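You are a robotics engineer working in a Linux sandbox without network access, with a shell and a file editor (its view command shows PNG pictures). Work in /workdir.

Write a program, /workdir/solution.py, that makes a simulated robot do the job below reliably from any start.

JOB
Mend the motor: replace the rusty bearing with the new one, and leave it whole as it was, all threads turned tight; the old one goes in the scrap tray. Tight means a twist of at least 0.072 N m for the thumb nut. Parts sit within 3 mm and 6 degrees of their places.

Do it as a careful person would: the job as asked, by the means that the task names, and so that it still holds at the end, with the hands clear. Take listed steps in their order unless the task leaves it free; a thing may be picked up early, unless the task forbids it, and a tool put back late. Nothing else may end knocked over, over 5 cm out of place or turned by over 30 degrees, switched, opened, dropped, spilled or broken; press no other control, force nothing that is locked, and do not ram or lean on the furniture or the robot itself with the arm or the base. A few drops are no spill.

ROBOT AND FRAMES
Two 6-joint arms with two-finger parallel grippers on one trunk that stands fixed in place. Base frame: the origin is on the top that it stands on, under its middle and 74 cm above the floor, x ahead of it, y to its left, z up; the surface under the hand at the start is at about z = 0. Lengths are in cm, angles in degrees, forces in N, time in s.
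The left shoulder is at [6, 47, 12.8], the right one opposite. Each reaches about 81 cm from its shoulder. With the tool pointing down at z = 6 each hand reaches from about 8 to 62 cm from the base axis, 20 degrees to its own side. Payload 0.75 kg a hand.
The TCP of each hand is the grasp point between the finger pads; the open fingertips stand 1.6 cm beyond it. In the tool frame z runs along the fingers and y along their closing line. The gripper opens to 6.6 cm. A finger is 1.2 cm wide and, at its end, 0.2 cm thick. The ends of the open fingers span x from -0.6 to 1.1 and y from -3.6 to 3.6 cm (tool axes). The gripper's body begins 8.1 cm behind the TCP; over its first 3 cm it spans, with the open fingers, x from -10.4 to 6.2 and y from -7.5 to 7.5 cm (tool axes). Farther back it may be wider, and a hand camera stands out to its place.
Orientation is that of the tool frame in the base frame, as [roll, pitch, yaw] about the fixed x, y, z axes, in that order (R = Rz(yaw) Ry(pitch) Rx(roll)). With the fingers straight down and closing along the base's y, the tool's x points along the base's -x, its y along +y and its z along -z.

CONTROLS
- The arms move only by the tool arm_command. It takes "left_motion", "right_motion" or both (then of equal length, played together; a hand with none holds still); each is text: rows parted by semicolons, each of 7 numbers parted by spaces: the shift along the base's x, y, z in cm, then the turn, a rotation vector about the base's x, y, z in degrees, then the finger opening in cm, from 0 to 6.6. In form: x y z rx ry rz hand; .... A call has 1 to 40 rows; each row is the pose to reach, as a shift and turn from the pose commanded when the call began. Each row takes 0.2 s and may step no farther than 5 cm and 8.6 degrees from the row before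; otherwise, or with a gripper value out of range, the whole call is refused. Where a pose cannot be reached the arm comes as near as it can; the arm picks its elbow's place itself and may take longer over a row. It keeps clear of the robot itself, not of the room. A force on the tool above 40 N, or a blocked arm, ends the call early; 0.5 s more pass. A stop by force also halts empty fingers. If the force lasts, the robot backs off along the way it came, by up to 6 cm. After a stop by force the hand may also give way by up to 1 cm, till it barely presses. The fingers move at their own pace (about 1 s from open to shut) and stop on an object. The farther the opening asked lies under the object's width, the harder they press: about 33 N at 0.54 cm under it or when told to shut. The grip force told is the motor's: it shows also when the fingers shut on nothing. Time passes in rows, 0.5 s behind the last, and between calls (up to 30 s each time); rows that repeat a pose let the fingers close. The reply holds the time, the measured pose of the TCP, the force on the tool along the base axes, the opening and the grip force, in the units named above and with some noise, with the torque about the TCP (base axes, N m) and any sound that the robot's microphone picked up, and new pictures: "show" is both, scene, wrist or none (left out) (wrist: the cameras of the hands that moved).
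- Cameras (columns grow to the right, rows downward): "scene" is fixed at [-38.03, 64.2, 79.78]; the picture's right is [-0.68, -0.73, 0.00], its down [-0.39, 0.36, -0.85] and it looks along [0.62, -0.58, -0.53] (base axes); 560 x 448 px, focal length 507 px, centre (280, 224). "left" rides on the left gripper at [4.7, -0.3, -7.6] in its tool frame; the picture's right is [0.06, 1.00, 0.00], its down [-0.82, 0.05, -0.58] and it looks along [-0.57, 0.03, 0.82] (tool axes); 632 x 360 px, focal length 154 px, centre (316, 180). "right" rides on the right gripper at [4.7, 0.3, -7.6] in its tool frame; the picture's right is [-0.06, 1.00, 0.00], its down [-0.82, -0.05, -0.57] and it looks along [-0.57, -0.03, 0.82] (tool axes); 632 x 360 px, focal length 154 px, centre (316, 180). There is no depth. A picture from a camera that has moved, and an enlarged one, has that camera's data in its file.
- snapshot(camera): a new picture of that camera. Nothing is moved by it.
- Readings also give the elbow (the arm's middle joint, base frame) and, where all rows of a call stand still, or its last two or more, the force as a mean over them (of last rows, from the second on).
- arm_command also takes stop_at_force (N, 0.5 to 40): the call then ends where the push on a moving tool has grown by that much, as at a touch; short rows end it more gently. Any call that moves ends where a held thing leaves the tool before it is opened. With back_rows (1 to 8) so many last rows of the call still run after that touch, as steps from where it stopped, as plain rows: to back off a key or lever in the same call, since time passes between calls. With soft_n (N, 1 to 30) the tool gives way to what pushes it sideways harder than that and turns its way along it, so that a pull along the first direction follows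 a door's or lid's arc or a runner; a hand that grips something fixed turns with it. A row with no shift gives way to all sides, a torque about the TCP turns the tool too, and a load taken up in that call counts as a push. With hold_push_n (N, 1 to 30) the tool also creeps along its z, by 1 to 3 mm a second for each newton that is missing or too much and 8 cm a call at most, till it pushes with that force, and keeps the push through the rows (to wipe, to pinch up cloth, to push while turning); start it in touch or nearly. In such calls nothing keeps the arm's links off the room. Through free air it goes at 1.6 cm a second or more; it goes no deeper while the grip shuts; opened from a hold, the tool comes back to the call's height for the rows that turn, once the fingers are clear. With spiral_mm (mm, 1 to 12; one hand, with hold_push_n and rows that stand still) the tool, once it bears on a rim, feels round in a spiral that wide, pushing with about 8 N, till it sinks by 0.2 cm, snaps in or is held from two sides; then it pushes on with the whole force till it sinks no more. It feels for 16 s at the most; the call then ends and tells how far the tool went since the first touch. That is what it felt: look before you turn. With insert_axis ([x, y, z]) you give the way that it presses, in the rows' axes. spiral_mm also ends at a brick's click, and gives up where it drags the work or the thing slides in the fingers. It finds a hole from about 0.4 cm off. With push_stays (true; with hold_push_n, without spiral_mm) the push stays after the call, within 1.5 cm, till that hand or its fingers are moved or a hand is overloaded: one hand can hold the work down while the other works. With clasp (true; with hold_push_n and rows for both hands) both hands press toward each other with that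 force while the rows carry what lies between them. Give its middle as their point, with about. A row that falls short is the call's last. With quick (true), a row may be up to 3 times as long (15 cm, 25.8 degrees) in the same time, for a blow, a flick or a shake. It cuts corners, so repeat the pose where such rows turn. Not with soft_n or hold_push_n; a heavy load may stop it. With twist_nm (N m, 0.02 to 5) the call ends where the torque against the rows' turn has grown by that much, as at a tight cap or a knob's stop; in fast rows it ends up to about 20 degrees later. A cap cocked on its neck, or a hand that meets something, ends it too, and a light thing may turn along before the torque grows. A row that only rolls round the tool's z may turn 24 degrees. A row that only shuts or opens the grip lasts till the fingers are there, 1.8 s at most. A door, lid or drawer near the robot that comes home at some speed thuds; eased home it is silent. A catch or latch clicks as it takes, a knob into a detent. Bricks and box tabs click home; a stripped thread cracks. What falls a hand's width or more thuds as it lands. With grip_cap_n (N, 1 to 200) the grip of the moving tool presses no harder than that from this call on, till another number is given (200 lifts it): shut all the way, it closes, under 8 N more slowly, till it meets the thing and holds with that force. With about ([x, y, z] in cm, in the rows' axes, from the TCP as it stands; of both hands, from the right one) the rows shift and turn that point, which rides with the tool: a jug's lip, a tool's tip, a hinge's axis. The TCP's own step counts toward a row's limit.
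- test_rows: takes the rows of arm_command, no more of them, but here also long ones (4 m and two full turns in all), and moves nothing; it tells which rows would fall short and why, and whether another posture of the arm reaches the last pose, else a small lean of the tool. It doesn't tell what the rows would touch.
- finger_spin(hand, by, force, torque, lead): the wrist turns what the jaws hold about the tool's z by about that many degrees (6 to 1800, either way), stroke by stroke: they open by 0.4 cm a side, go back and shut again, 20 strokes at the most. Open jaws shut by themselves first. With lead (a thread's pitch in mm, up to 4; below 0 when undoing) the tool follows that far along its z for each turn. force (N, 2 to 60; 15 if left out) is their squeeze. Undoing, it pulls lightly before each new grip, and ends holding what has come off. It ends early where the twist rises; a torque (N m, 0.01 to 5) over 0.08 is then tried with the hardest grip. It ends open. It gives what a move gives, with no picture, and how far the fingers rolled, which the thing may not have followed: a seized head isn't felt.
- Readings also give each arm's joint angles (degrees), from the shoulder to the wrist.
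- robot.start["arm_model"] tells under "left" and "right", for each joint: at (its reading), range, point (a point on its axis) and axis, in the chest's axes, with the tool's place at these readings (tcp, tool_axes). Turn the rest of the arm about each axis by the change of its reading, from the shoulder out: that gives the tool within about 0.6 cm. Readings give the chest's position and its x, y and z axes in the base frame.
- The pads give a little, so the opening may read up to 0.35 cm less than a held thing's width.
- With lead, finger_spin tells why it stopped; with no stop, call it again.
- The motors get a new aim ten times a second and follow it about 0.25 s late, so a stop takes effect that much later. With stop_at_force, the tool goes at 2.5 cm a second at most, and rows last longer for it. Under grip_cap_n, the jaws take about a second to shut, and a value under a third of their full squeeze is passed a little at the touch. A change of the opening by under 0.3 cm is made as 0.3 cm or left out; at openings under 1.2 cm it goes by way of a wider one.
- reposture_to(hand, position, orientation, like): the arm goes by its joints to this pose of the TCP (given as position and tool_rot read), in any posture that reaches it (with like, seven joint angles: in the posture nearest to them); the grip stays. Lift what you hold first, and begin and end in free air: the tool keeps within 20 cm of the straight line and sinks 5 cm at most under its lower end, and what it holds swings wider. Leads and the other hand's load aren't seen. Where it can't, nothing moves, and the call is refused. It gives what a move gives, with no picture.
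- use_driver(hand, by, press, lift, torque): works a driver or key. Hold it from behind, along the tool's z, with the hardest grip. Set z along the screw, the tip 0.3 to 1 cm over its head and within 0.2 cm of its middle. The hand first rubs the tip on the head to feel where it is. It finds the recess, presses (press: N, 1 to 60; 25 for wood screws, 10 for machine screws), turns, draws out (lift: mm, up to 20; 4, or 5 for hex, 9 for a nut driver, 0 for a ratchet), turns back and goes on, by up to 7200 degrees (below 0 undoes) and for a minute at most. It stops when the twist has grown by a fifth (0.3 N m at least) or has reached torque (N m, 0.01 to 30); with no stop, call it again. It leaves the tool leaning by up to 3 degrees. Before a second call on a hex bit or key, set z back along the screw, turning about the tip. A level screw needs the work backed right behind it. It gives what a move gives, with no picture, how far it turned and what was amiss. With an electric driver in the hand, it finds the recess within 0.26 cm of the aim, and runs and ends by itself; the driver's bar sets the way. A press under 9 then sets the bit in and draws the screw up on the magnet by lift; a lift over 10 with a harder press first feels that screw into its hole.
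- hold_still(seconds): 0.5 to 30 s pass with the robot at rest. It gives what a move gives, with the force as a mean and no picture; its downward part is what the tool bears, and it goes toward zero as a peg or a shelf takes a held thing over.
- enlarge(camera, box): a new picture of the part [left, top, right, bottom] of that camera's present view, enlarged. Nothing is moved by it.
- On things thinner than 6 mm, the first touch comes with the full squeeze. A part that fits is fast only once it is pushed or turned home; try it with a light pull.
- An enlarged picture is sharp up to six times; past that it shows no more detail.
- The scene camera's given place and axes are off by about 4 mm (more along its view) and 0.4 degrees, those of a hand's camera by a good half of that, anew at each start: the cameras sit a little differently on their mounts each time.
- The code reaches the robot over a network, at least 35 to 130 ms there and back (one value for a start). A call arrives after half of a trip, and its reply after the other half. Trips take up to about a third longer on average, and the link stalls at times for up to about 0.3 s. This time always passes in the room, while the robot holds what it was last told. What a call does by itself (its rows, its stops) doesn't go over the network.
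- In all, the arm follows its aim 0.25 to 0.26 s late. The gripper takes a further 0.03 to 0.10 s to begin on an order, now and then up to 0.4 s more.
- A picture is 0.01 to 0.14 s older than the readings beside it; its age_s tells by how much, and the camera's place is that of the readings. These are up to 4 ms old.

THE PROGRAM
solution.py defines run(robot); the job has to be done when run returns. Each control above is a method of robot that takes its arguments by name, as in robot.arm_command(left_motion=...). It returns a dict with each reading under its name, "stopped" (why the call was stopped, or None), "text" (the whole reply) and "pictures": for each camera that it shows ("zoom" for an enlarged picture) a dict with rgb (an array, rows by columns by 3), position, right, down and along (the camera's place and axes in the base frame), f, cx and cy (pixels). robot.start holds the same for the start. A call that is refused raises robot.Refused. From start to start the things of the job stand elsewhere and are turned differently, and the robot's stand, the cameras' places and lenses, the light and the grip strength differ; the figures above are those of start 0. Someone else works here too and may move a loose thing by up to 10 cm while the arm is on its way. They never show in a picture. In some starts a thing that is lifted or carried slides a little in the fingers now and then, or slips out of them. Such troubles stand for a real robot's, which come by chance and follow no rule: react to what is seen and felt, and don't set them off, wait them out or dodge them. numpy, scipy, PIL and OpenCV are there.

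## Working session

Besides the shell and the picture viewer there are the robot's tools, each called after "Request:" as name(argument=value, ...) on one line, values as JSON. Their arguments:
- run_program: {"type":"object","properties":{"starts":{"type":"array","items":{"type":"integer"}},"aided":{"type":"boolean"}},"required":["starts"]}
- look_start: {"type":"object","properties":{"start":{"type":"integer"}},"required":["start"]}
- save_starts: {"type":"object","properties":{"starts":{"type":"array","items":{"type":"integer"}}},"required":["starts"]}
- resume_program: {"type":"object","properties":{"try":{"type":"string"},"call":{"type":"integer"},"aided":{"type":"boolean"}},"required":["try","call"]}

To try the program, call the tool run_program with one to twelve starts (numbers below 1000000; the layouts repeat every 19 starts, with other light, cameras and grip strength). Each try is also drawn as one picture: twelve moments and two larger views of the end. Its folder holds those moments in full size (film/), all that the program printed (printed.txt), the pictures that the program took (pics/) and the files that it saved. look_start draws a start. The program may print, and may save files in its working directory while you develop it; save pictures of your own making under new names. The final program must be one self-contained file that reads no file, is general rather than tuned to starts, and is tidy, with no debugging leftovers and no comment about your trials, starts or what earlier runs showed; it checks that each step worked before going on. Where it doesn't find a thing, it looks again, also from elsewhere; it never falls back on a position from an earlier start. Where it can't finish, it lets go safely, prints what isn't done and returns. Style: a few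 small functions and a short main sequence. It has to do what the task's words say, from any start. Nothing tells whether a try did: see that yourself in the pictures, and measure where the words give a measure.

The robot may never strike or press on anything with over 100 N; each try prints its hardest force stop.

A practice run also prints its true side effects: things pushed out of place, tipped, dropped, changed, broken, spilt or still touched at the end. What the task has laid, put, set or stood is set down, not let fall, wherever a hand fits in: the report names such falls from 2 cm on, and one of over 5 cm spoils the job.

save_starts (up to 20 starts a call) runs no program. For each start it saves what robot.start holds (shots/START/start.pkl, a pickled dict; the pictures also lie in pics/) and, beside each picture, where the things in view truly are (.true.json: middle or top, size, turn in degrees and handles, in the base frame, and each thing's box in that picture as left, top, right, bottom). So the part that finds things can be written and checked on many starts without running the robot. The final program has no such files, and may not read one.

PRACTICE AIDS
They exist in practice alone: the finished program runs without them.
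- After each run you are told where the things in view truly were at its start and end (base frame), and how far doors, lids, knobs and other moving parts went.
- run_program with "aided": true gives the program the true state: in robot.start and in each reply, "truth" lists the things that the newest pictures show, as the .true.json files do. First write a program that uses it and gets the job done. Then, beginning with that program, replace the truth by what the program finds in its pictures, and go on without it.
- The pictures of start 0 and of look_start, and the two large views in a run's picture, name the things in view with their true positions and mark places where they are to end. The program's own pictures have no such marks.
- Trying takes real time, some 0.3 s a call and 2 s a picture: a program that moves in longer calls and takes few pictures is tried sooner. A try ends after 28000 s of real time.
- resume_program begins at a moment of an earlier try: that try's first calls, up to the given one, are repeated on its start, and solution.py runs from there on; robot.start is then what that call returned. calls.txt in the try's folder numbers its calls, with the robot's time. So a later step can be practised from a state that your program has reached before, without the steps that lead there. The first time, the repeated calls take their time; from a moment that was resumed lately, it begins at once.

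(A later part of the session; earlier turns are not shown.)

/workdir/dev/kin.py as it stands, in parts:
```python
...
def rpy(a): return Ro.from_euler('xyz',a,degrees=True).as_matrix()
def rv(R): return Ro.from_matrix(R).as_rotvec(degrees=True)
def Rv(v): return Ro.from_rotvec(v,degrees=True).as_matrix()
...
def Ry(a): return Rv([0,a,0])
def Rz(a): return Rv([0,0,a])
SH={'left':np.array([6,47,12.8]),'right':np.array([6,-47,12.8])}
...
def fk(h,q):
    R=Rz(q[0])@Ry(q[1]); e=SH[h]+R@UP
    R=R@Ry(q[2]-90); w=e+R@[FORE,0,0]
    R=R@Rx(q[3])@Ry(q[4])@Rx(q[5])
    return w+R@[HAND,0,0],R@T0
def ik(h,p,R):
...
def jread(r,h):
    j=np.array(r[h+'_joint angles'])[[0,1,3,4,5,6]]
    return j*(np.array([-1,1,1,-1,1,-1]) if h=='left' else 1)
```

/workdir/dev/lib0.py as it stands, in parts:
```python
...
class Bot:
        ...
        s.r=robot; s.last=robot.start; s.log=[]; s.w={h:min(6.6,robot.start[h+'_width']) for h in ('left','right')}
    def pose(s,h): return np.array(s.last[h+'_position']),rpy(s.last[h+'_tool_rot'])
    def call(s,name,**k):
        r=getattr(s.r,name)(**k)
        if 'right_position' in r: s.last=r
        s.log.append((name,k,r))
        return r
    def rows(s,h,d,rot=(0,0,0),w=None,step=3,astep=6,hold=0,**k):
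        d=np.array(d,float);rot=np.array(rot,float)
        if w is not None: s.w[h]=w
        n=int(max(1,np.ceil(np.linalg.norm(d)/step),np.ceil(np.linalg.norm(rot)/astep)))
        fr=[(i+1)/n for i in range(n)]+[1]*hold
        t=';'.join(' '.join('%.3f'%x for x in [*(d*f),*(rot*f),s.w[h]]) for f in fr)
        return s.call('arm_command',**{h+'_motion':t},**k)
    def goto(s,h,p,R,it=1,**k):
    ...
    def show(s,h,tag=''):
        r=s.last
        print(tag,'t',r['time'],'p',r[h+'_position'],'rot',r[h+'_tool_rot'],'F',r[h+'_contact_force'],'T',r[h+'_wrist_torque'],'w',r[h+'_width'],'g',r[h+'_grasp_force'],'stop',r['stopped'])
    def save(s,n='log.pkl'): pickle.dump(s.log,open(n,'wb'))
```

```bash
cd /workdir; python3 - <<'E'
import re
L=open('runs/004_start0/printed.txt').read().splitlines()
cur=None;acc=[]
for l in L:
    m=re.match(r'j(\d) (\S+) qc \[(.*?)\] e \[(.*?)\]',l)
    if m:
        j=int(m[1]); e=float(m[4].split()[j]); acc.append(e)
        if len(acc)==20: print(j,acc); acc=[]
    else: print(re.sub(r'qc \[.*?\]','',l))
E
```

```text
None
rp  e [ 0.16  0.03 -1.19  0.   -0.13  0.36] dp [-0.04 -0.4  -0.58] F [-3.9, -9.7, -3.6] [-0.22, 0.14, 0.09]
still  e [ 0.06 -0.07 -0.99  0.   -0.03  0.26] dp [-0.03 -0.3  -0.62] F [-4.5, -10.7, -3.1] [-0.2, 0.16, 0.02]
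still  e [ 0.06 -0.07 -0.99  0.   -0.03  0.26] dp [-0.03 -0.3  -0.62] F [-4.9, -10.8, -3.7] [-0.18, 0.14, 0.06]
[0, 0, 3]  e [ 0.16 -0.12 -1.27  0.    0.69  0.26] dp [ 0.09 -0.07 -0.71] F [-5.2, -11.4, -5.0] [0.2, -0.02, 0.03]
still  e [ 0.16 -0.22 -0.97  0.    0.49  0.26] dp [ 0.11 -0.05 -0.65] F [-4.9, -12.3, -6.7] [0.24, -0.05, 0.04]
[0, 0, -3]  e [ 0.06 -1.37  0.11  0.   -0.33  0.26] dp [ 0.13  0.07 -1.03] F [3.5, 7.9, 3.8] [-0.17, 0.14, 0.03]
still  e [ 0.06 -1.37  0.01  0.   -0.23  0.26] dp [ 0.13  0.08 -1.08] F [4.3, 9.7, 7.8] [-0.09, 0.11, 0.03]
[3, 0, 0]  e [-0.25  0.26 -1.78  0.1   0.82 -0.15] dp [-0.23 -0.14 -0.66] F [-5.8, -10.7, -5.5] [0.27, -0.05, -0.02]
still  e [-0.15  0.06 -1.48  0.1   0.72 -0.15] dp [-0.17 -0.1  -0.71] F [-5.9, -11.4, -5.3] [0.21, -0.08, -0.03]
[-3, 0, 0]  e [ 0.96 -1.27 -0.09  0.7   0.27 -0.14] dp [ 1.07 -0.2  -1.1 ] F [8.8, 10.5, 7.5] [-0.1, 0.11, -0.05]
still  e [ 0.66 -1.07 -0.39  0.6   0.27 -0.24] dp [ 0.72 -0.15 -1.09] F [8.1, 9.1, 8.4] [0.03, -0.05, -0.1]
[0, -3, 0]  e [-0.17 -2.28  0.05  0.2   0.13 -0.07] dp [ 0.13  0.34 -1.7 ] F [5.2, 11.9, 3.7] [-0.21, 0.12, -0.07]
still  e [-0.07 -2.28 -0.15  0.2   0.13  0.03] dp [ 0.14  0.24 -1.81] F [5.1, 10.8, 2.5] [-0.1, -0.03, -0.05]
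[0, 3, 0]  e [ 0.26  0.23 -1.69  0.1   0.57  0.46] dp [ 0.14 -0.42 -0.67] F [-4.0, -9.9, -4.9] [0.19, -0.15, 0.02]
still  e [ 0.26  0.03 -1.29  0.1   0.47  0.36] dp [ 0.17 -0.31 -0.69] F [-3.9, -11.4, -4.6] [0.22, -0.19, 0.06]
0 [0.36, 0.46, 0.26, 0.26, 0.26, -0.04, -0.04, -0.14, -0.14, -0.04, -0.14, -0.14, -0.14, -0.04, -0.04, 0.26, 0.26, 0.06, 0.26, 0.26]
1 [-0.07, -0.37, -0.07, 0.23, 0.43, 0.03, -0.27, -0.57, -0.87, -1.17, -1.47, -1.77, -2.07, -2.17, -2.47, -2.17, -1.87, -1.57, -1.27, -0.97]
2 [-0.09, 0.11, 0.31, 0.51, 0.71, 0.41, 0.11, -0.09, -0.39, -0.39, -0.59, -0.59, -0.39, -0.19, -0.29, 0.01, 0.31, 0.31, -0.09, -0.09]
3 [0.3, 0.0, 0.3, 0.1, 0.4, 0.1, -0.1, -0.4, -0.5, 0.1, -0.2, -0.3, -0.3, -0.4, -0.4, -0.1, 0.2, 0.0, 0.3, 0.1]
4 [0.07, 0.37, 0.27, 0.57, 0.37, 0.07, -0.23, -0.53, -0.13, -0.43, -0.63, -0.03, -0.33, -0.53, -0.23, 0.17, 0.07, 0.37, 0.57, 0.37]
5 [0.26, 0.26, 0.56, 0.66, 0.56, 0.16, -0.14, -0.24, -0.34, -0.64, -0.24, -0.24, -0.14, -0.14, -0.14, 0.16, 0.46, 0.36, 0.46, 0.46]
None
rp  e [-0.12 -1.72  0.3  -0.2  -0.49  0.08] dp [-0.06  0.09 -0.69] F [4.6, 6.3, 1.1] [-0.16, 0.21, -0.05]
still  e [-0.02 -1.52  0.1  -0.2  -0.39  0.08] dp [-0.13  0.02 -0.73] F [4.6, 6.4, 1.3] [-0.15, 0.19, -0.01]
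still  e [-0.02 -1.52  0.1  -0.2  -0.39  0.08] dp [-0.13  0.02 -0.73] F [3.8, 6.8, 1.4] [-0.15, 0.22, -0.02]
[0, 0, 3]  e [-0.02 -1.75 -0.76 -0.2   0.51  0.08] dp [-0.1   0.02 -1.29] F [0.6, 0.1, -5.4] [0.2, -0.13, 0.0]
still  e [-0.02 -1.75 -0.66 -0.2   0.21  0.08] dp [-0.1   0.01 -1.21] F [1.4, 0.2, -5.2] [0.18, -0.14, -0.01]
[0, 0, -3]  e [-0.02 -0.42  0.2  -0.2  -0.49  0.08] dp [-0.09  0.02 -0.12] F [0.3, 2.1, 3.3] [-0.15, 0.14, -0.03]
still  e [-0.02 -0.42  0.   -0.2  -0.29  0.08] dp [-0.11  0.   -0.21] F [1.1, 1.5, 4.4] [-0.16, 0.21, -0.05]
[3, 0, 0]  e [-0.1  -0.03 -0.85 -0.2  -0.22  0.1 ] dp [-0.41 -0.27 -0.41] F [-4.8, -5.0, -1.5] [-0.06, 0.14, -0.02]
still  e [ 0.1  -0.03 -0.75 -0.2  -0.22  0.2 ] dp [-0.32 -0.29 -0.4 ] F [-4.6, -4.3, -1.3] [-0.03, 0.07, -0.05]
[-3, 0, 0]  e [ 0.68 -1.92  0.2  -0.2  -0.19  0.88] dp [ 0.27 -0.07 -0.85] F [5.4, 5.0, 0.9] [-0.18, 0.17, -0.01]
still  e [ 0.58 -1.72  0.1  -0.2  -0.19  0.88] dp [ 0.22 -0.09 -0.83] F [5.6, 5.3, 0.3] [-0.08, 0.13, 0.02]
[0, -3, 0]  e [-0.1  -1.57  0.14 -0.2   0.13  0.1 ] dp [ 0.02  0.16 -0.69] F [4.2, 5.1, -0.2] [0.15, -0.09, -0.03]
still  e [ 0.2  -1.37 -0.16 -0.2   0.13  0.4 ] dp [ 0.02  0.01 -0.69] F [4.2, 6.4, 1.4] [0.09, -0.09, -0.02]
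[0, 3, 0]  e [ 0.48  0.18 -0.9  -0.2  -0.19  0.68] dp [-0.23 -0.48 -0.38] F [-4.3, -5.7, -2.1] [-0.06, 0.08, 0.0]
still  e [ 0.28 -0.02 -0.8  -0.2  -0.19  0.58] dp [-0.21 -0.37 -0.38] F [-4.8, -6.1, -1.9] [-0.04, 0.1, 0.01]
0 [0.38, 0.38, 0.28, 0.28, 0.38, -0.02, -0.22, -0.22, -0.22, -0.12, -0.12, -0.12, -0.12, -0.12, -0.12, 0.18, 0.28, 0.28, 0.38, 0.28]
1 [-0.02, -0.02, 0.18, 0.08, -0.22, -0.52, -0.82, -1.12, -1.42, -1.62, -1.42, -1.62, -1.52, -1.62, -1.62, -1.02, -0.72, -0.42, -0.12, -0.02]
2 [0.0, -0.2, 0.0, -0.1, 0.2, -0.1, -0.4, -0.7, -0.4, -0.5, -0.6, -0.6, -0.7, -0.8, -0.8, -0.5, -0.2, -0.1, 0.1, -0.1]
3 [0.1, -0.0, 0.3, 0.3, 0.2, -0.1, -0.4, -0.3, -0.2, -0.1, -0.3, -0.2, -0.1, -0.4, -0.3, -0.0, -0.0, 0.2, 0.2, 0.1]
4 [0.11, 0.41, 0.01, 0.31, 0.51, 0.21, -0.09, -0.29, -0.39, -0.39, -0.29, -0.29, -0.39, -0.39, -0.39, -0.09, 0.21, 0.11, 0.11, 0.31]
5 [0.08, 0.08, 0.08, 0.08, 0.08, -0.22, -0.22, -0.52, -0.52, -0.52, -0.62, -0.52, -0.42, -0.42, -0.42, -0.12, 0.18, 0.18, 0.18, 0.08]
```

```bash
cd /workdir; cat > dev/cam.py <<'E'
import json, numpy as np
from PIL import Image
def load(path):
    d=json.load(open(path+'.json')); d['rgb']=np.array(Image.open(path+'.png').convert('RGB')); return d
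def axes(c): return np.array([c['right'],c['down'],c['along']]).T
def ray(c,u,v): return axes(c)@np.array([(u-c['cx'])/c['f'],(v-c['cy'])/c['f'],1])
def onz(c,u,v,z):
    d=ray(c,u,v); p=np.array(c['position']); return p+d*(z-p[2])/d[2]
def proj(c,P):
    X=(np.asarray(P,float)-c['position'])@axes(c); return np.stack([c['cx']+c['f']*X[...,0]/X[...,2],c['cy']+c['f']*X[...,1]/X[...,2]],-1)
E
cat > /tmp/a.py <<'E'
import sys; sys.path.insert(0,'/workdir/dev')
from cam import *
np.set_printoptions(precision=2,suppress=True,linewidth=200)
c=load('runs/002_start0/pics/006_zoom'); print({k:v for k,v in c.items() if k!='rgb'})
for uv in [(134,293),(300,414),(464,300),(117,293),(300,430),(482,301)]: print(onz(c,*uv,0.6))
print(onz(c,305,60,19.3))
c=load('runs/003_start0/pics/006_zoom'); print({k:v for k,v in c.items() if k!='rgb'})
print(onz(c,291,249,19.3), onz(c,187,101,.6),onz(c,368,74,.6))
E
python3 /tmp/a.py
```

```text
{'position': [-38.03, 64.2, 79.78], 'right': [-0.6836, -0.7299, 0.0], 'down': [-0.3867, 0.3622, -0.8481], 'along': [0.619, -0.5798, -0.5298], 'f': 1817.1, 'cx': 226.2, 'cy': 14.3, 'age_s': 0.087}
[33.29  5.74  0.6 ]
[17.92  5.64  0.6 ]
[17.94 -9.63  0.6 ]
[34.06  6.56  0.6 ]
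[16.97  6.6   0.6 ]
[ 17.06 -10.42   0.6 ]
[25.58 -1.9  19.3 ]
{'position': [20.23, -0.75, 34.76], 'right': [0.0628, 0.998, 0.0021], 'down': [0.8159, -0.0527, 0.5757], 'along': [0.5748, -0.0345, -0.8177], 'f': 326.4, 'cx': 318.1, 'cy': 338.8, 'age_s': 0.024}
[25.7  -2.38 19.3 ] [ 18.99 -11.7    0.6 ] [18.17  3.53  0.6 ]
```

```bash
cd /workdir; cat >> dev/kin.py <<'E'
def jac(h,q):
    p0,R0=fk(h,q); J=np.zeros((6,6))
    for j in range(6):
        d=np.array(q,float); d[j]+=1e-3; p,R=fk(h,d)
        J[:3,j]=(p-p0)/1e-3; J[3:,j]=rv(R@R0.T)/1e-3
    return J   # cm per deg, deg per deg
def torques(h,r):
    J=jac(h,jread(r,h)); return J[:3].T@r[h+'_contact_force']*0.01*57.296+J[3:].T@r[h+'_wrist_torque']
E
cat > /tmp/a.py <<'E'
import sys,pickle; sys.path.insert(0,'/workdir/dev')
from kin import *
np.set_printoptions(precision=2,suppress=True,linewidth=200)
L=pickle.load(open('runs/004_start0/log.pkl','rb'))
h='right';E=[];T=[]
for n,k,r in L:
    if n=='reposture_to': pc=np.array(k['position']);Rc=rpy(k['orientation'])
    else:
        x=np.array(k['right_motion'].split(';')[-1].split(),float)
        pc=pc+x[:3];Rc=Rv(x[3:6])@Rc
    q=jread(r,h); E.append(ik(h,pc,Rc)-q); T.append(torques(h,r))
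E=np.array(E);T=np.array(T)
for s in (slice(0,135),slice(135,270)):
    for j in range(6):
        a=np.polyfit(T[s,j],E[s,j],1); print(j,a,'res',np.std(np.polyval(a,T[s,j])-E[s,j]).round(2),'std',E[s,j].std().round(2),'T range',T[s,j].min().round(2),T[s,j].max().round(2))
for i in list(range(15))+list(range(35,75)): print(E[i],T[i])
E
python3 /tmp/a.py
```

```text
0 [-0.26  0.04] res 0.11 std 0.13 T range -1.69 0.55
1 [ 0.02 -0.79] res 0.49 std 0.49 T range -4.47 2.34
2 [-0.11 -0.35] res 0.27 std 0.35 T range -6.87 3.56
3 [-0.52  0.01] res 0.12 std 0.14 T range -0.75 0.22
4 [-0.03  0.01] res 0.25 std 0.26 T range -3.58 2.58
5 [-1.96  0.01] res 0.18 std 0.19 T range -0.09 0.1
0 [-0.25  0.04] res 0.16 std 0.17 T range -0.4 0.43
1 [-0.3  -0.41] res 0.45 std 0.47 T range -0.98 1.35
2 [-0.14 -0.26] res 0.13 std 0.23 T range -2.7 2.87
3 [-0.28 -0.08] res 0.17 std 0.17 T range -0.37 0.37
4 [-0.06 -0.04] res 0.16 std 0.16 T range -1.62 1.64
5 [-1.41  0.11] res 0.2 std 0.2 T range -0.06 0.06
[ 0.16  0.03 -1.19  0.   -0.13  0.36] [-0.13  1.    3.12 -0.05  2.33 -0.09]
[ 0.06 -0.07 -0.99  0.   -0.03  0.26] [-0.13  0.67  3.16  0.    2.55 -0.02]
[ 0.06 -0.07 -0.99  0.   -0.03  0.26] [ 0.06  0.89  3.36  0.06  2.58 -0.06]
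[ 0.16 -0.12 -1.27  0.    0.69  0.26] [ 0.03  0.68  3.03  0.07  2.3  -0.03]
[ 0.16 -0.22 -0.97  0.    0.49  0.26] [-0.26  1.32  3.56 -0.06  2.39 -0.04]
[ 0.06 -1.37  0.11  0.   -0.33  0.26] [ 0.07 -0.84 -2.4   0.07 -1.49 -0.03]
[ 0.06 -1.37  0.01  0.   -0.23  0.26] [ 0.07 -2.62 -4.01  0.08 -1.95 -0.03]
[-0.25  0.26 -1.78  0.1   0.82 -0.15] [0.08 1.3  3.37 0.12 2.15 0.02]
[-0.15  0.06 -1.48  0.1   0.72 -0.15] [-0.05  1.19  3.46  0.02  2.33  0.03]
[ 0.96 -1.27 -0.09  0.7   0.27 -0.14] [-1.63 -2.26 -4.38 -0.65 -2.48  0.05]
[ 0.66 -1.07 -0.39  0.6   0.27 -0.24] [-1.69 -2.98 -4.56 -0.75 -2.34  0.1 ]
[-0.17 -2.28  0.05  0.2   0.13 -0.07] [ 0.16 -0.41 -3.36  0.11 -2.32  0.07]
[-0.07 -2.28 -0.15  0.2   0.13  0.03] [ 0.01 -0.13 -2.99 -0.05 -2.29  0.05]
[ 0.26  0.23 -1.69  0.1   0.57  0.46] [-0.21  1.1   3.08 -0.15  1.88 -0.02]
[ 0.26  0.03 -1.29  0.1   0.47  0.36] [-0.49  0.81  3.16 -0.31  2.1  -0.06]
[ 0.06 -0.07 -0.5   0.1   0.17 -0.04] [ 0.18 -0.77  0.52  0.15  0.8  -0.  ]
[ 0.06 -0.37 -0.49  0.1  -0.03 -0.04] [ 0.19  1.29  2.99  0.12  1.72 -0.  ]
[ 0.06 -0.07 -0.49  0.1  -0.03 -0.04] [-0.04 -0.22  1.38 -0.02  1.37 -0.03]
[ 0.06  0.23 -0.49  0.1   0.17 -0.04] [-0.27 -1.6   1.03 -0.01  1.51 -0.  ]
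[ 0.06  0.43 -0.4   0.1   0.07 -0.04] [-0.15 -2.84  0.01 -0.09  1.42 -0.01]
[ 0.06  0.03 -0.19  0.1  -0.13 -0.04] [-0.01 -1.63  1.36  0.02  1.83  0.02]
[ 0.06 -0.27 -0.19  0.1  -0.23 -0.04] [ 0.04 -1.39  0.1  -0.04  0.89 -0.03]
[ 0.06 -0.57 -0.19  0.1  -0.13 -0.04] [-0.26 -1.83 -1.92 -0.15 -0.49 -0.03]
[ 0.06 -0.87 -0.2   0.1  -0.13 -0.04] [-0.05 -0.55  0.81 -0.09  0.89  0.02]
[ 0.06 -1.17 -0.19  0.   -0.13 -0.04] [-0.57 -1.17 -1.72 -0.19 -0.78 -0.02]
[ 0.06 -1.47 -0.2  -0.   -0.13 -0.04] [-0.4   0.59  1.02 -0.11  0.36 -0.  ]
[ 0.06 -1.77 -0.19  0.1  -0.13 -0.04] [-0.35  0.28 -0.45 -0.05 -0.55 -0.03]
[ 0.06 -2.07 -0.19  0.1  -0.13 -0.14] [-0.04  0.23 -0.18 -0.09 -0.48  0.  ]
[ 0.06 -2.17 -0.29  0.1  -0.13 -0.04] [-0.21 -0.34 -3.36 -0.16 -2.62 -0.01]
[ 0.06 -2.47 -0.19  0.1  -0.23 -0.14] [ 0.01  1.73  1.25 -0.03 -0.06 -0.03]
[ 0.06 -2.17 -0.19  0.1  -0.33 -0.04] [ 0.02  0.1  -2.02 -0.06 -1.73 -0.02]
[ 0.06 -1.87 -0.19  0.1  -0.03 -0.14] [-0.45 -0.6  -2.69 -0.28 -1.84  0.  ]
[ 0.06 -1.57 -0.19  0.1  -0.23 -0.14] [-0.32  2.34  2.52 -0.12  0.71 -0.01]
[ 0.06 -1.27 -0.2   0.1  -0.23 -0.14] [-0.29 -0.02 -0.67 -0.15 -0.39 -0.03]
[ 0.06 -0.97 -0.29  0.1   0.07 -0.14] [ 0.03 -0.13 -0.21 -0.04 -0.22 -0.01]
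[ 0.06 -0.97 -0.09  0.1   0.07 -0.14] [-0.64 -1.28 -2.17 -0.34 -1.1   0.  ]
[ 0.06 -0.97  0.11  0.1   0.07 -0.14] [-0.3  -0.54 -0.56 -0.17 -0.48  0.01]
[ 0.06 -0.97  0.31  0.1   0.17 -0.14] [ 0.14 -3.98 -5.52  0.07 -2.62  0.07]
[ 0.06 -0.97  0.51  0.1   0.27 -0.14] [-0.33 -2.84 -3.71 -0.08 -2.06 -0.  ]
[ 0.06 -0.87  0.71  0.1   0.37 -0.34] [-0.16 -4.47 -6.87 -0.07 -3.58  0.01]
[ 0.06 -0.87  0.41  0.1   0.37 -0.34] [ 0.03 -2.98 -4.46  0.09 -2.42  0.05]
[ 0.06 -0.87  0.11  0.1   0.37 -0.34] [-0.32 -3.07 -4.25  0.04 -2.03  0.07]
[ 0.06 -0.87 -0.09  0.1   0.17 -0.24] [-0.07 -0.69 -0.08  0.09 -0.02  0.03]
[ 0.06 -0.87 -0.39  0.1   0.17 -0.24] [ 0.07 -0.89 -0.78  0.06 -0.23  0.1 ]
[ 0.06 -0.87 -0.39  0.1  -0.23 -0.04] [-0.23  1.19  2.26 -0.12  1.27  0.04]
[ 0.06 -0.87 -0.59  0.1  -0.23 -0.04] [ 0.07  1.49  2.64  0.04  1.35 -0.02]
[ 0.06 -0.87 -0.6   0.1  -0.23 -0.04] [ 0.11  0.46  0.83  0.09  0.65 -0.01]
[-0.04 -0.87 -0.4   0.1  -0.23 -0.04] [-0.34  0.72  2.08 -0.11  1.38 -0.03]
[-0.04 -0.87 -0.2   0.1  -0.43 -0.04] [ 0.17  0.26  0.79  0.08  0.61 -0.02]
[-0.04 -0.87 -0.3   0.1  -0.43 -0.04] [-0.02  1.38  3.07 -0.01  1.92 -0.01]
[-0.04 -0.87  0.    0.1  -0.43 -0.04] [-0.11  0.35  1.03 -0.07  0.84 -0.02]
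[-0.04 -0.87  0.3   0.1  -0.43 -0.04] [-0.05 -1.32 -1.44 -0.07 -0.38  0.02]
[-0.04 -0.87  0.3  -0.   -0.23 -0.04] [ 0.31 -0.41 -0.79  0.05 -0.53  0.04]
[-0.04 -0.87 -0.09 -0.   -0.13 -0.04] [-0.1  -0.61 -1.   -0.11 -0.43  0.  ]
[-0.04 -0.87 -0.09  0.   -0.03 -0.04] [-0.03 -0.96 -1.99 -0.11 -1.03  0.01]
```

```bash
cd /workdir; cat > dev/arm1.py <<'E'
from kin import *
import pickle
DOWN=np.diag([-1.,1,-1])
def tool(yaw=0,lean=0): return Rz(yaw)@Ry(-lean)@DOWN
class Arm:
    def __init__(s,robot,h,log):
        s.r=robot;s.h=h;s.log=log;s.last=robot.start;s.w=6.6
        s.pc,s.Rc=s.pose()
    def pose(s): return np.array(s.last[s.h+'_position']),rpy(s.last[s.h+'_tool_rot'])
    def q(s): return ik(s.h,*s.pose())
    def qc(s): return ik(s.h,s.pc,s.Rc)
    def call(s,name,**k):
        r=getattr(s.r,name)(**k)
        if 'right_position' in r: s.last=r
        s.log.append((name,k,r)); return r
    def reposture(s,p,R):
        s.call('reposture_to',hand=s.h,position=[float(x) for x in p],orientation=[float(x) for x in Ro.from_matrix(R).as_euler('xyz',degrees=True)])
        s.pc,s.Rc=np.array(p,float),R
    def send(s,poses,**k):
        t=';'.join(' '.join('%.3f'%x for x in [*(p-s.pc),*rv(R@s.Rc.T),s.w]) for p,R in poses)
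        r=s.call('arm_command',**{s.h+'_motion':t},**k); s.pc,s.Rc=poses[-1]
        return r
    def edges(s,q):
        r=np.hypot(*(fk(s.h,q)[0]-SH[s.h])[:2])
        return np.array([-.12,-(.4+.04*r),-.6,-.2,-.35,-.3]),np.array([.25,.012*r-.3,.1,.2,.3,.3])
    def aim(s,qt,q,qc,dead=0.04):
        lo,hi=s.edges(qt); d=qt-q; e=qc-q
        return qt+np.where(d>dead,np.maximum(hi,np.minimum(e,hi+1)),np.where(d<-dead,np.minimum(lo,np.maximum(e,lo-1)),np.clip(e,lo*.75+hi*.25,lo*.25+hi*.75)))
    def line(s,p,R,step=3,hold=1,**k):
        p0,R0=s.pose(); p=np.array(p,float); rot=rv(R@R0.T)
        n=int(max(1,np.ceil(np.linalg.norm(p-p0)/step),np.ceil(np.linalg.norm(rot)/5)))
        q=s.q();qc=s.qc();poses=[]
        for i in range(1,n+1):
            qt=ik(s.h,p0+(p-p0)*i/n,Rv(rot*i/n)@R0); qc=s.aim(qt,q,qc); q=qt; poses.append(fk(s.h,qc))
        return s.send(poses+[poses[-1]]*hold,**k)
    def settle(s,p,R,tol=0.06,n=6,verbose=False,**k):
        for i in range(n):
            s.line(p,R,**k); d=s.pose()[0]-p
            if verbose: print('   ',i,d,'e',s.qc()-s.q(),'dq',ik(s.h,np.array(p,float),R)-s.q())
            if np.hypot(*d[:2])<tol and abs(d[2])<2*tol: break
        return i+1,d
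    def show(s,tag=''):
        r=s.last;h=s.h
        print(tag,'t',r['time'],'p',r[h+'_position'],'rot',r[h+'_tool_rot'],'F',r[h+'_contact_force'],'T',r[h+'_wrist_torque'],'w',r[h+'_width'],'g',r[h+'_grasp_force'],'stop',r['stopped'])
E
cat > solution.py <<'E'
import sys,os,time
sys.path.insert(0,'/workdir/dev')
from arm1 import *
np.set_printoptions(precision=2,suppress=True,linewidth=200)
def run(robot):
    t0=time.time()
    log=[]; a=Arm(robot,'right',log); rng=np.random.default_rng(0)
    for P in ([25,-1,22],[25,-25,15],[25,10.5,14]):
        P=np.array(P,float); R=tool(0)
        if P[1]>5: a.line([22,-20,24],R); a.line([12,-5,24],R); P=np.array([10,8.5,17.]); 
        if P[1]<-20 or P[1]>5: a.line(P+[0,0,6],R) if P[1]<5 else None
        if P[1]>5: break
        a.reposture(P,R)
        for i in range(10):
            T=P+rng.uniform(-1,1,3)*(1 if i%2 else .3)
            print(T,a.settle(T,R,verbose=True))
    print(time.time()-t0,len(log))
    pickle.dump(log,open('log.pkl','wb'))
E
sed -i 's/,\[25,10.5,14\])/)/' solution.py
```

```text
(no output)
```

Request:
run_program(starts=[0])

```text
start 0: the program ran to its end; ended at 97 s after 98 calls; force stops 0; side effects: none; picture: runs/005_start0/film.png
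truly, at the start (base frame, cm): new bearing middle [9.5, -6.6, 0.8], turned -85.0 degrees; fan wheel middle [25.0, -1.0, 14.8], turned -90.0 degrees; fan cowl middle [25.0, -1.0, 14.3], turned -90.0 degrees; scrap tray top [22.8, -25.6, 0.4], turned 146.0 degrees; scrap tray middle [22.8, -25.6, 1.4], turned 146.0 degrees; leaflet middle [49.1, -6.4, 13.3], turned -87.0 degrees
truly, at the end (base frame, cm): new bearing middle [9.5, -6.6, 0.8], turned -85.0 degrees; fan wheel middle [25.0, -1.0, 14.8], turned -90.0 degrees; fan cowl middle [25.0, -1.0, 14.3], turned -90.0 degrees; scrap tray top [22.8, -25.6, 0.4], turned 146.0 degrees; scrap tray middle [22.8, -25.6, 1.4], turned 146.0 degrees; leaflet middle [49.1, -6.4, 13.3], turned -87.0 degrees
-0.68  0.06 -0.35 -0.01] dq [ 0.25  0.08  0.07 -0.14  0.    0.69]
    2 [-0.12 -0.08 -0.12] e [ 0.04  0.2  -0.29  0.02 -0.04 -0.07] dq [-0.21  0.15 -0.39  0.22  0.15 -0.37]
    3 [-0.14 -0.13 -0.2 ] e [-0.08  0.05 -0.84  0.1   0.06 -0.33] dq [ 0.04 -0.16 -0.24 -0.1  -0.24 -0.03]
    4 [0.11 0.13 0.13] e [ 0.09 -1.68 -0.46  0.03 -0.41  0.03] dq [-0.16 -0.11  0.37  0.23 -0.06  0.18]
    5 [0.01 0.1  0.11] e [-0.2  -1.44  0.08  0.15 -0.14  0.03] dq [-0.08  0.24 -0.02 -0.05  0.28 -0.27]
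[ 25.78 -25.55  15.25] (6, array([0.01, 0.1 , 0.11]))
    0 [-0.07 -0.09 -0.19] e [ 0.09 -0.13 -0.1   0.06  0.24  0.27] dq [-0.16 -0.18 -0.2   0.26 -0.06 -0.03]
    1 [-0.03  0.02 -0.11] e [-0.25 -1.48 -0.9   0.29  0.08  0.09] dq [-0.13  0.08 -0.3   0.09  0.43 -0.06]
[ 24.75 -24.8   15.17] (2, array([-0.03,  0.02, -0.11]))
    0 [-0.13  0.07 -0.23] e [ 0.21  0.04 -0.34 -0.07  0.21  0.47] dq [-0.04 -0.02 -0.44 -0.36  0.56  0.17]
    1 [-0.05 -0.04 -0.14] e [-0.23 -0.42 -0.81 -0.07  0.42  0.12] dq [-0.11 -0.07 -0.21  0.13  0.12 -0.35]
    2 [ 0.01 -0.07  0.04] e [-0.06 -1.59 -0.71  0.1   0.13 -0.3 ] dq [ 0.17 -0.01  0.1  -0.1  -0.29  0.  ]
    3 [ 0.    0.07 -0.09] e [ 0.2  -1.18 -0.07 -0.25  0.04 -0.18] dq [-0.05 -0.01 -0.17 -0.05  0.39 -0.03]
    4 [ 0.05 -0.09 -0.04] e [ 0.08 -1.21 -0.63 -0.26  0.23  0.36] dq [ 0.2  -0.04 -0.03 -0.01 -0.07  0.51]
    5 [-0.02  0.03 -0.05] e [ 0.19 -1.21 -0.47 -0.1  -0.26  0.09] dq [-0.06 -0.05 -0.05  0.    0.09 -0.26]
[ 24.48 -24.25  14.12] (6, array([-0.02,  0.03, -0.05]))
    0 [-0.12 -0.04 -0.05] e [-0.3  -1.33 -0.92 -0.02  0.47 -0.31] dq [-0.18  0.22 -0.32  0.08  0.17 -0.01]
    1 [-0.03 -0.03  0.08] e [-0.36  0.12 -0.84  0.27  0.23 -0.22] dq [-0.05  0.08  0.08  0.07 -0.23 -0.07]
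[ 24.9  -25.21  14.97] (2, array([-0.03, -0.03,  0.08]))
    0 [-0.02 -0.05 -0.12] e [-0.17  0.01 -0.04  0.03 -0.3  -0.24] dq [ 0.19 -0.11 -0.14 -0.23  0.05  0.06]
    1 [-0.12 -0.07 -0.03] e [ 0.07 -1.43 -0.81 -0.06  0.22 -0.02] dq [-0.18  0.14 -0.21  0.14 -0.08 -0.32]
    2 [0.11 0.04 0.06] e [ 0.12  0.13 -0.78 -0.01 -0.1  -0.2 ] dq [ 0.24  0.08  0.03 -0.21  0.25  0.1 ]
    3 [-0.06  0.02 -0.09] e [ 0.   -0.11 -0.37  0.    0.12 -0.11] dq [-0.25 -0.24  0.06  0.2  -0.18 -0.41]
    4 [-0.08  0.04 -0.03] e [-0.24 -1.58  0.05  0.12 -0.35 -0.5 ] dq [-0.12 -0.01 -0.05 -0.08  0.   -0.2 ]
    5 [ 0.1  -0.11 -0.01] e [ 0.15 -1.14 -0.65 -0.35 -0.15  0.34] dq [ 0.39  0.02 -0.05 -0.15  0.03  0.83]
[ 25.59 -25.54  14.1 ] (6, array([ 0.1 , -0.11, -0.01]))
74.85950517654419 98
```

```bash
cd /workdir; cat runs/005_start0/printed.txt
```

```text
    0 [ 0.02  0.07 -0.23] e [-0.11 -2.59 -0.01  0.14 -0.17  0.1 ] dq [ 0.01 -0.21 -0.11 -0.06  0.18 -0.2 ]
    1 [-0.01 -0.06  0.28] e [ 0.03 -2.05 -0.98 -0.3   0.64 -0.06] dq [ 0.06  0.55 -0.38 -0.1   0.34  0.24]
    2 [ 0.07  0.03 -0.43] e [ 0.17 -0.49 -0.51  0.04  0.11 -0.01] dq [-0.08 -0.78  0.47  0.35 -0.52 -0.31]
    3 [ 0.06  0.08 -0.25] e [-0.12 -2.95  0.56  0.26 -0.65 -0.28] dq [ 0.   -0.57  0.46  0.06 -0.3   0.02]
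    4 [-0.05 -0.04  0.1 ] e [-0.03 -2.64  0.22  0.18 -0.44 -0.07] dq [-0.01  0.32 -0.35 -0.08  0.22  0.08]
    5 [ 0.05  0.03 -0.43] e [-0.07 -0.4  -0.27  0.02 -0.11  0.1 ] dq [-0.05 -0.7   0.33  0.22 -0.41 -0.2 ]
[25.08 -1.14 21.72] (6, array([ 0.05,  0.03, -0.43]))
    0 [-0.06 -0.03 -0.61] e [ 0.14 -0.09 -1.13  0.34  0.31  0.03] dq [-0.11 -0.39 -0.53  0.14  0.01 -0.27]
    1 [-0.1   0.03  0.31] e [-0.15 -2.27 -0.73  0.09 -0.05 -0.19] dq [-0.03  0.13  0.4  -0.25 -0.19  0.11]
    2 [-0.03  0.08 -0.46] e [-0.13 -0.12 -0.08 -0.11 -0.26  0.02] dq [-0.1  -0.42 -0.18  0.09  0.09 -0.28]
    3 [ 0.01 -0.1  -0.1 ] e [-0.04 -2.32 -0.92  0.08  0.29 -0.04] dq [ 0.09  0.08 -0.32 -0.12 -0.01  0.26]
    4 [ 0.07  0.13 -0.17] e [ 0.18 -0.09 -0.58  0.03  0.16  0.09] dq [-0.07 -0.39  0.34  0.23  0.02 -0.21]
    5 [-0.04 -0.19 -0.27] e [-0.12 -2.11 -0.92  0.29  0.37 -0.08] dq [-0.    0.29 -1.02  0.09  0.23  0.22]
[24.03 -0.37 22.83] (6, array([-0.04, -0.19, -0.27]))
    0 [-0.08 -0.08 -0.24] e [-0.14 -1.95 -1.13  0.2   0.39 -0.24] dq [-0.02  0.45 -1.23 -0.09  0.74  0.06]
    1 [ 0.01  0.   -0.36] e [-0.01  0.04 -1.39 -0.23  0.46  0.21] dq [ 0.02 -0.26 -0.26 -0.03  0.07 -0.09]
    2 [ 0.09 -0.08  0.23] e [ 0.06 -2.26 -1.17  0.05  0.27  0.  ] dq [ 0.07  0.14  0.22  0.15 -0.19  0.3 ]
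    3 [-0.06  0.03 -0.63] e [ 0.29  0.09 -0.77 -0.11  0.17  0.58] dq [ 0.04 -0.21 -0.87 -0.31  0.52  0.28]
    4 [-0.13 -0.11 -0.15] e [ 0.17 -2.02 -1.7  -0.12  0.67  0.07] dq [-0.13  0.38 -0.93  0.08  0.37 -0.51]
    5 [-0.01  0.16 -0.16] e [-0.22 -0.16 -1.13  0.24  0.56 -0.19] dq [-0.1  -0.46  0.47  0.04 -0.11  0.11]
[25.06 -0.86 22.03] (6, array([-0.01,  0.16, -0.16]))
    0 [ 0.08  0.12 -0.29] e [-0.16 -0.37 -0.51  0.03 -0.64 -0.16] dq [ 0.06 -0.68  0.61 -0.07 -0.29  0.14]
    1 [ 0.11  0.08 -0.33] e [ 0.33 -2.84  0.18 -0.21 -0.53  0.38] dq [ 0.08 -0.41  0.08 -0.01  0.11  0.08]
    2 [-0.08 -0.02  0.09] e [ 0.22 -2.69  0.11 -0.01  0.26  0.39] dq [-0.11  0.15 -0.07  0.09 -0.04  0.01]
    3 [ 0.02  0.11 -0.56] e [-0.08 -0.37 -0.5   0.02  0.11  0.06] dq [ 0.04 -0.68  0.1  -0.18 -0.03 -0.09]
    4 [-0.15 -0.06 -0.19] e [ 0.03 -2.55 -0.05  0.04 -0.17 -0.37] dq [-0.22 -0.12 -0.15  0.24 -0.28 -0.07]
    5 [-0.01  0.12  0.26] e [-0.17 -2.73  0.22  0.17 -0.68 -0.33] dq [-0.05 -0.18  0.82 -0.03 -0.33  0.04]
[25.87 -0.37 21.01] (6, array([-0.01,  0.12,  0.26]))
    0 [-0.02  0.27  0.18] e [ 0.14 -2.82  0.72  0.01 -0.37  0.37] dq [-0.11 -0.09  0.5  -0.09  0.31  0.07]
    1 [-0.14 -0.18  0.07] e [-0.25 -2.82  0.86 -0.06 -0.43  0.07] dq [-0.13 -0.    0.14  0.14 -0.73 -0.3 ]
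    2 [-0.06 -0.14 -0.16] e [-0.22 -1.75  0.62  0.11 -0.73 -0.59] dq [ 0.03 -0.04 -0.25 -0.09 -0.29 -0.29]
    3 [ 0.16  0.17 -0.07] e [ 0.03 -1.72 -0.73 -0.12 -0.01 -0.51] dq [ 0.06 -0.   -0.13  0.08  0.71  0.07]
    4 [ 0.02  0.09 -0.06] e [ 0.31 -1.69 -0.88 -0.01  0.67  0.32] dq [ 0.06  0.02 -0.15 -0.21  0.37  0.02]
    5 [-0.08 -0.11  0.2 ] e [ 0.28 -1.66 -0.54 -0.22  0.07  0.11] dq [-0.03  0.04  0.33 -0.02 -0.59 -0.04]
[25.21 -1.28 22.14] (6, array([-0.08, -0.11,  0.2 ]))
    0 [-0.13 -0.1  -0.64] e [ 0.13  0.31 -1.87  0.01  0.75  0.18] dq [-0.14  0.   -1.27  0.11  0.45 -0.12]
    1 [-0.04 -0.1   0.25] e [-0.12 -0.49 -0.92  0.18 -0.04 -0.4 ] dq [ 0.   -0.11  0.68 -0.02 -0.79 -0.1 ]
    2 [-0.02 -0.05 -0.18] e [ 0.01 -2.39 -0.28 -0.02 -0.24 -0.19] dq [ 0.04  0.01 -0.38 -0.12  0.11  0.22]
    3 [-0.12 -0.01 -0.18] e [ 0.03 -1.81 -0.82  0.04  0.27 -0.06] dq [-0.22 -0.08 -0.22  0.24 -0.03 -0.36]
    4 [-0.06 -0.04 -0.02] e [-0.21 -2.16 -1.3   0.3   0.4  -0.16] dq [-0.09  0.25 -0.47  0.1   0.26  0.14]
    5 [ 0.02  0.17 -0.21] e [-0.21 -0.4  -0.51  0.18  0.05  0.26] dq [-0.01 -0.7   0.79 -0.12 -0.35 -0.04]
[24.35 -0.27 22.08] (6, array([ 0.02,  0.17, -0.21]))
    0 [ 0.14  0.04 -0.12] e [-0.22 -2.66  0.33  0.16 -0.38 -0.44] dq [-0.01 -0.27  0.23  0.36 -0.03 -0.14]
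    1 [-0.03 -0.05 -0.17] e [-0.04 -2.37 -0.48  0.2   0.33 -0.35] dq [-0.01  0.29 -0.81  0.    0.52  0.09]
    2 [-0.03  0.05 -0.56] e [-0.09 -0.37 -0.56  0.12  0.1   0.05] dq [-0.06 -0.67  0.04  0.02 -0.23 -0.25]
    3 [ 0.01  0.1  -0.52] e [-0.08 -3.01  0.15 -0.08 -0.39 -0.09] dq [ 0.04 -0.63  0.05 -0.18 -0.04  0.21]
    4 [ 0.07 -0.04  0.05] e [ 0.03 -2.96  0.17 -0.11 -0.42  0.18] dq [ 0.06  0.05  0.02  0.09 -0.03 -0.12]
    5 [-0.03  0.19 -0.74] e [ 0.21 -0.41 -0.32  0.02  0.15 -0.27] dq [-0.04 -0.71 -0.24 -0.18  0.33  0.03]
[24.88 -1.05 21.72] (6, array([-0.03,  0.19, -0.74]))
    0 [-0.02  0.04 -0.6 ] e [ 0.2  -0.06 -1.17 -0.16  0.6   0.46] dq [-0.05 -0.36 -0.57  0.04  0.3   0.16]
    1 [-0.01 -0.09  0.29] e [-0.11 -2.43 -0.54 -0.06 -0.08 -0.02] dq [ 0.01 -0.04  0.63  0.04 -0.68 -0.48]
    2 [ 0.02 -0.02 -0.08] e [ 0.   -2.33 -0.24 -0.06 -0.11 -0.27] dq [ 0.03  0.1  -0.34  0.    0.24  0.03]
[24.25 -0.66 22.29] (3, array([ 0.02, -0.02, -0.08]))
    0 [-0.13 -0.05 -0.24] e [-0.21 -2.3  -0.51 -0.14  0.47 -0.5 ] dq [-0.09  0.09 -0.61 -0.07  0.17 -0.2 ]
    1 [-0.05 -0.09 -0.46] e [-0.27  0.05 -1.08 -0.07  0.39 -0.24] dq [-0.06 -0.25 -0.48  0.13 -0.09  0.27]
    2 [0.11 0.11 0.12] e [-0.11 -2.32 -0.96 -0.03  0.02  0.01] dq [ 0.16  0.07  0.12 -0.23  0.37 -0.29]
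    3 [-0.15  0.09 -0.54] e [-0.05 -0.36  0.17  0.06  0.02 -0.34] dq [-0.3  -0.66  0.07  0.26 -0.28 -0.04]
    4 [-0.06  0.11 -0.49] e [-0.27 -2.84 -0.01  0.3  -0.21 -0.37] dq [-0.15 -0.45 -0.18  0.1   0.14 -0.03]
    5 [ 0.01 -0.07  0.33] e [-0.12 -2.78 -0.06  0.03 -0.2  -0.17] dq [ 0.15  0.06  0.54 -0.27 -0.5  -0.02]
[25.07 -1.07 22.3 ] (6, array([ 0.01, -0.07,  0.33]))
    0 [-0.08  0.08 -0.7 ] e [-0.31 -0.32 -0.9  -0.03  0.32 -0.54] dq [-0.19 -0.62 -0.3   0.17  0.02 -0.24]
    1 [0.06 0.14 0.07] e [-0.32 -2.75 -0.19  0.21 -0.02 -0.24] dq [-0.01 -0.33  0.71  0.01 -0.16  0.3 ]
    2 [ 0.06  0.04 -0.04] e [-0.   -2.76  0.03  0.15 -0.14  0.24] dq [ 0.02 -0.01 -0.07  0.05  0.21 -0.06]
    3 [-0.01  0.07 -0.  ] e [ 0.   -1.88 -0.35  0.06  0.25 -0.33] dq [ 0.01 -0.14  0.25 -0.14 -0.05 -0.03]
    4 [0.09 0.04 0.01] e [ 0.01 -2.58  0.4  -0.01 -0.41  0.  ] dq [ 0.   -0.16  0.3   0.19 -0.06  0.15]
    5 [ 0.05 -0.03 -0.17] e [ 0.02 -2.46 -0.16  0.34 -0.03  0.05] dq [ 0.01  0.13 -0.56  0.14  0.38 -0.25]
[25.96 -0.63 22.3 ] (6, array([ 0.05, -0.03, -0.17]))
    0 [ 0.06  0.01 -0.14] e [ 0.06 -0.    0.07 -0.36 -0.2   0.49] dq [ 0.18 -0.24 -0.03 -0.16  0.15  0.12]
    1 [-0.01 -0.   -0.06] e [-0.06 -1.6  -0.16  0.08  0.39  0.06] dq [-0.31 -0.03 -0.09  0.44  0.09 -0.43]
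[ 25.11 -25.07  14.78] (2, array([-0.01, -0.  , -0.06]))
    0 [-0.06 -0.05 -0.12] e [-0.2   0.17 -0.97  0.28 -0.04 -0.5 ] dq [-0.08  0.12 -0.37  0.08  0.31 -0.2 ]
    1 [0.01 0.01 0.01] e [-0.01  0.17 -0.94 -0.02  0.3   0.17] dq [ 0.19 -0.01  0.03 -0.3  -0.    0.68]
[ 25.44 -24.95  14.62] (2, array([0.01, 0.01, 0.01]))
    0 [-0.05  0.07  0.18] e [-0.06 -1.47 -0.68  0.03 -0.   -0.07] dq [-0.31  0.1   0.26  0.23 -0.3  -0.37]
    1 [-0.1   0.03 -0.08] e [-0.21  0.1  -0.11  0.05 -0.18 -0.35] dq [-0.09  0.05 -0.21 -0.15  0.17 -0.05]
    2 [ 0.02 -0.21 -0.06] e [-0.12  0.01 -0.63  0.13 -0.1  -0.25] dq [ 0.08 -0.09 -0.03  0.33 -0.4   0.1 ]
    3 [-0.06 -0.01  0.04] e [ 0.22 -1.41 -0.51  0.13 -0.35  0.39] dq [-0.03  0.16 -0.09 -0.07 -0.    0.09]
    4 [-0.04  0.05  0.02] e [ 0.08  0.1  -0.61 -0.27 -0.15  0.13] dq [-0.08  0.04 -0.01 -0.07  0.04 -0.26]
    5 [ 0.07 -0.03  0.03] e [-0.27  0.15 -0.42  0.18 -0.1  -0.47] dq [-0.15  0.05  0.01  0.45  0.05 -0.17]
[ 24.99 -24.77  15.26] (6, array([ 0.07, -0.03,  0.03]))
    0 [-0.01  0.06  0.02] e [ 0.07 -1.63  0.21  0.35 -0.39  0.28] dq [-0.18 -0.07  0.11  0.15 -0.04 -0.02]
[ 24.72 -24.86  14.64] (1, array([-0.01,  0.06,  0.02]))
    0 [-0.2   0.04  0.05] e [-0.36 -1.41 -0.73  0.2   0.22 -0.3 ] dq [-0.24  0.22 -0.13 -0.15 -0.08 -0.  ]
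    1 [0.17 0.01 0.11] e [-0.03 -0.02 -0.45 -0.34 -0.41 -0.07] dq [ 0.34 -0.07  0.28 -0.14 -0.06  0.08]
    2 [0.12 0.05 0.09] e [ 0.12 -1.61  0.32  0.05 -0.39  0.26] dq [-0.13 -0.05  0.22  0.38  0.02 -0.04]
    3 [-0.1  -0.06  0.08] e [-0.23 -1.32  0.17  0.28 -0.27  0.01] dq [-0.11  0.29 -0.14  0.08 -0.08 -0.14]
    4 [0.02 0.05 0.03] e [-0.13  0.11 -0.62  0.07 -0.17 -0.13] dq [ 0.11  0.07 -0.02 -0.21  0.18  0.17]
[ 25.06 -25.1   14.93] (5, array([0.02, 0.05, 0.03]))
    0 [-0.13 -0.05 -0.09] e [-0.38  0.07 -0.75  0.    0.11 -0.71] dq [-0.25 -0.04 -0.13  0.2  -0.19 -0.41]
    1 [ 0.08 -0.03  0.07] e [-0.12 -1.49 -0.68  0.06 -0.35 -0.01] dq [ 0.25  0.08  0.07 -0.14  0.    0.69]
    2 [-0.12 -0.08 -0.12] e [ 0.04  0.2  -0.29  0.02 -0.04 -0.07] dq [-0.21  0.15 -0.39  0.22  0.15 -0.37]
    3 [-0.14 -0.13 -0.2 ] e [-0.08  0.05 -0.84  0.1   0.06 -0.33] dq [ 0.04 -0.16 -0.24 -0.1  -0.24 -0.03]
    4 [0.11 0.13 0.13] e [ 0.09 -1.68 -0.46  0.03 -0.41  0.03] dq [-0.16 -0.11  0.37  0.23 -0.06  0.18]
    5 [0.01 0.1  0.11] e [-0.2  -1.44  0.08  0.15 -0.14  0.03] dq [-0.08  0.24 -0.02 -0.05  0.28 -0.27]
[ 25.78 -25.55  15.25] (6, array([0.01, 0.1 , 0.11]))
    0 [-0.07 -0.09 -0.19] e [ 0.09 -0.13 -0.1   0.06  0.24  0.27] dq [-0.16 -0.18 -0.2   0.26 -0.06 -0.03]
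    1 [-0.03  0.02 -0.11] e [-0.25 -1.48 -0.9   0.29  0.08  0.09] dq [-0.13  0.08 -0.3   0.09  0.43 -0.06]
[ 24.75 -24.8   15.17] (2, array([-0.03,  0.02, -0.11]))
    0 [-0.13  0.07 -0.23] e [ 0.21  0.04 -0.34 -0.07  0.21  0.47] dq [-0.04 -0.02 -0.44 -0.36  0.56  0.17]
    1 [-0.05 -0.04 -0.14] e [-0.23 -0.42 -0.81 -0.07  0.42  0.12] dq [-0.11 -0.07 -0.21  0.13  0.12 -0.35]
    2 [ 0.01 -0.07  0.04] e [-0.06 -1.59 -0.71  0.1   0.13 -0.3 ] dq [ 0.17 -0.01  0.1  -0.1  -0.29  0.  ]
    3 [ 0.    0.07 -0.09] e [ 0.2  -1.18 -0.07 -0.25  0.04 -0.18] dq [-0.05 -0.01 -0.17 -0.05  0.39 -0.03]
    4 [ 0.05 -0.09 -0.04] e [ 0.08 -1.21 -0.63 -0.26  0.23  0.36] dq [ 0.2  -0.04 -0.03 -0.01 -0.07  0.51]
    5 [-0.02  0.03 -0.05] e [ 0.19 -1.21 -0.47 -0.1  -0.26  0.09] dq [-0.06 -0.05 -0.05  0.    0.09 -0.26]
[ 24.48 -24.25  14.12] (6, array([-0.02,  0.03, -0.05]))
    0 [-0.12 -0.04 -0.05] e [-0.3  -1.33 -0.92 -0.02  0.47 -0.31] dq [-0.18  0.22 -0.32  0.08  0.17 -0.01]
    1 [-0.03 -0.03  0.08] e [-0.36  0.12 -0.84  0.27  0.23 -0.22] dq [-0.05  0.08  0.08  0.07 -0.23 -0.07]
[ 24.9  -25.21  14.97] (2, array([-0.03, -0.03,  0.08]))
    0 [-0.02 -0.05 -0.12] e [-0.17  0.01 -0.04  0.03 -0.3  -0.24] dq [ 0.19 -0.11 -0.14 -0.23  0.05  0.06]
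    1 [-0.12 -0.07 -0.03] e [ 0.07 -1.43 -0.81 -0.06  0.22 -0.02] dq [-0.18  0.14 -0.21  0.14 -0.08 -0.32]
    2 [0.11 0.04 0.06] e [ 0.12  0.13 -0.78 -0.01 -0.1  -0.2 ] dq [ 0.24  0.08  0.03 -0.21  0.25  0.1 ]
    3 [-0.06  0.02 -0.09] e [ 0.   -0.11 -0.37  0.    0.12 -0.11] dq [-0.25 -0.24  0.06  0.2  -0.18 -0.41]
    4 [-0.08  0.04 -0.03] e [-0.24 -1.58  0.05  0.12 -0.35 -0.5 ] dq [-0.12 -0.01 -0.05 -0.08  0.   -0.2 ]
    5 [ 0.1  -0.11 -0.01] e [ 0.15 -1.14 -0.65 -0.35 -0.15  0.34] dq [ 0.39  0.02 -0.05 -0.15  0.03  0.83]
[ 25.59 -25.54  14.1 ] (6, array([ 0.1 , -0.11, -0.01]))
74.85950517654419 98
```

```bash
cd /workdir; cat >> dev/arm1.py <<'E'
def grip(a,w,n=3,**k):
    a.w=w; return a.send([(a.pc,a.Rc)]*n,**k)
def zoom(a,box=(211,110,421,230)): return a.call('enlarge',camera=a.h,box=list(box))
def scene(a,P,half):
    c=a.r.start['pictures'].get('scene') if a.r.start.get('pictures') else None
    if c is None: c=a.call('snapshot',camera='scene')['pictures']['scene']
    X=(np.array(P,float)-c['position'])@np.array([c['right'],c['down'],c['along']]).T
    u,v=c['cx']+c['f']*X[0]/X[2],c['cy']+c['f']*X[1]/X[2]; w=half*c['f']/X[2]
    r=a.call('enlarge',camera='scene',box=[int(u-w),int(v-w*.8),int(u+w),int(v+w*.8)]); truth(r); return r
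def truth(r,skip=('leaflet','scrap tray')):
    print('   ',[(t['name'],t['centre'],t['yaw'],t['tilt']) for t in r.get('truth',[]) if t['name'] not in skip])
def dump(a): pickle.dump(dict(log=a.log,pc=a.pc,Rc=a.Rc,w=a.w),open('log.pkl','wb'))
E
cat > solution.py <<'E'
import sys,os,time
sys.path.insert(0,'/workdir/dev')
from arm1 import *
np.set_printoptions(precision=2,suppress=True,linewidth=200)
def run(robot):
    log=[]; a=Arm(robot,'right',log)
    dR=Rv([5.2,1.8,-3.1]); dp=np.array([-.45,.66,0]); R=dR.T@tool(0)
    a.reposture(np.array([25,-1,25])-dp,R)
    a.settle(np.array([25,-1,22])-dp,R,n=2); a.show(); zoom(a,(158,40,474,220)); zoom(a)
    a.settle(np.array([25,-1,19.6])-dp,R,n=2); a.show(); zoom(a)
    grip(a,0); a.show('grip'); zoom(a); scene(a,[25,-1,15],12)
    for z in (21,23,26,29):
        a.line(np.array([25,-1,z])-dp,R if z<27 else Rv([4,-2,0])@R); a.show(); scene(a,[25,-1,15],14)
    dump(a)
E
```

```text
(no output)
```

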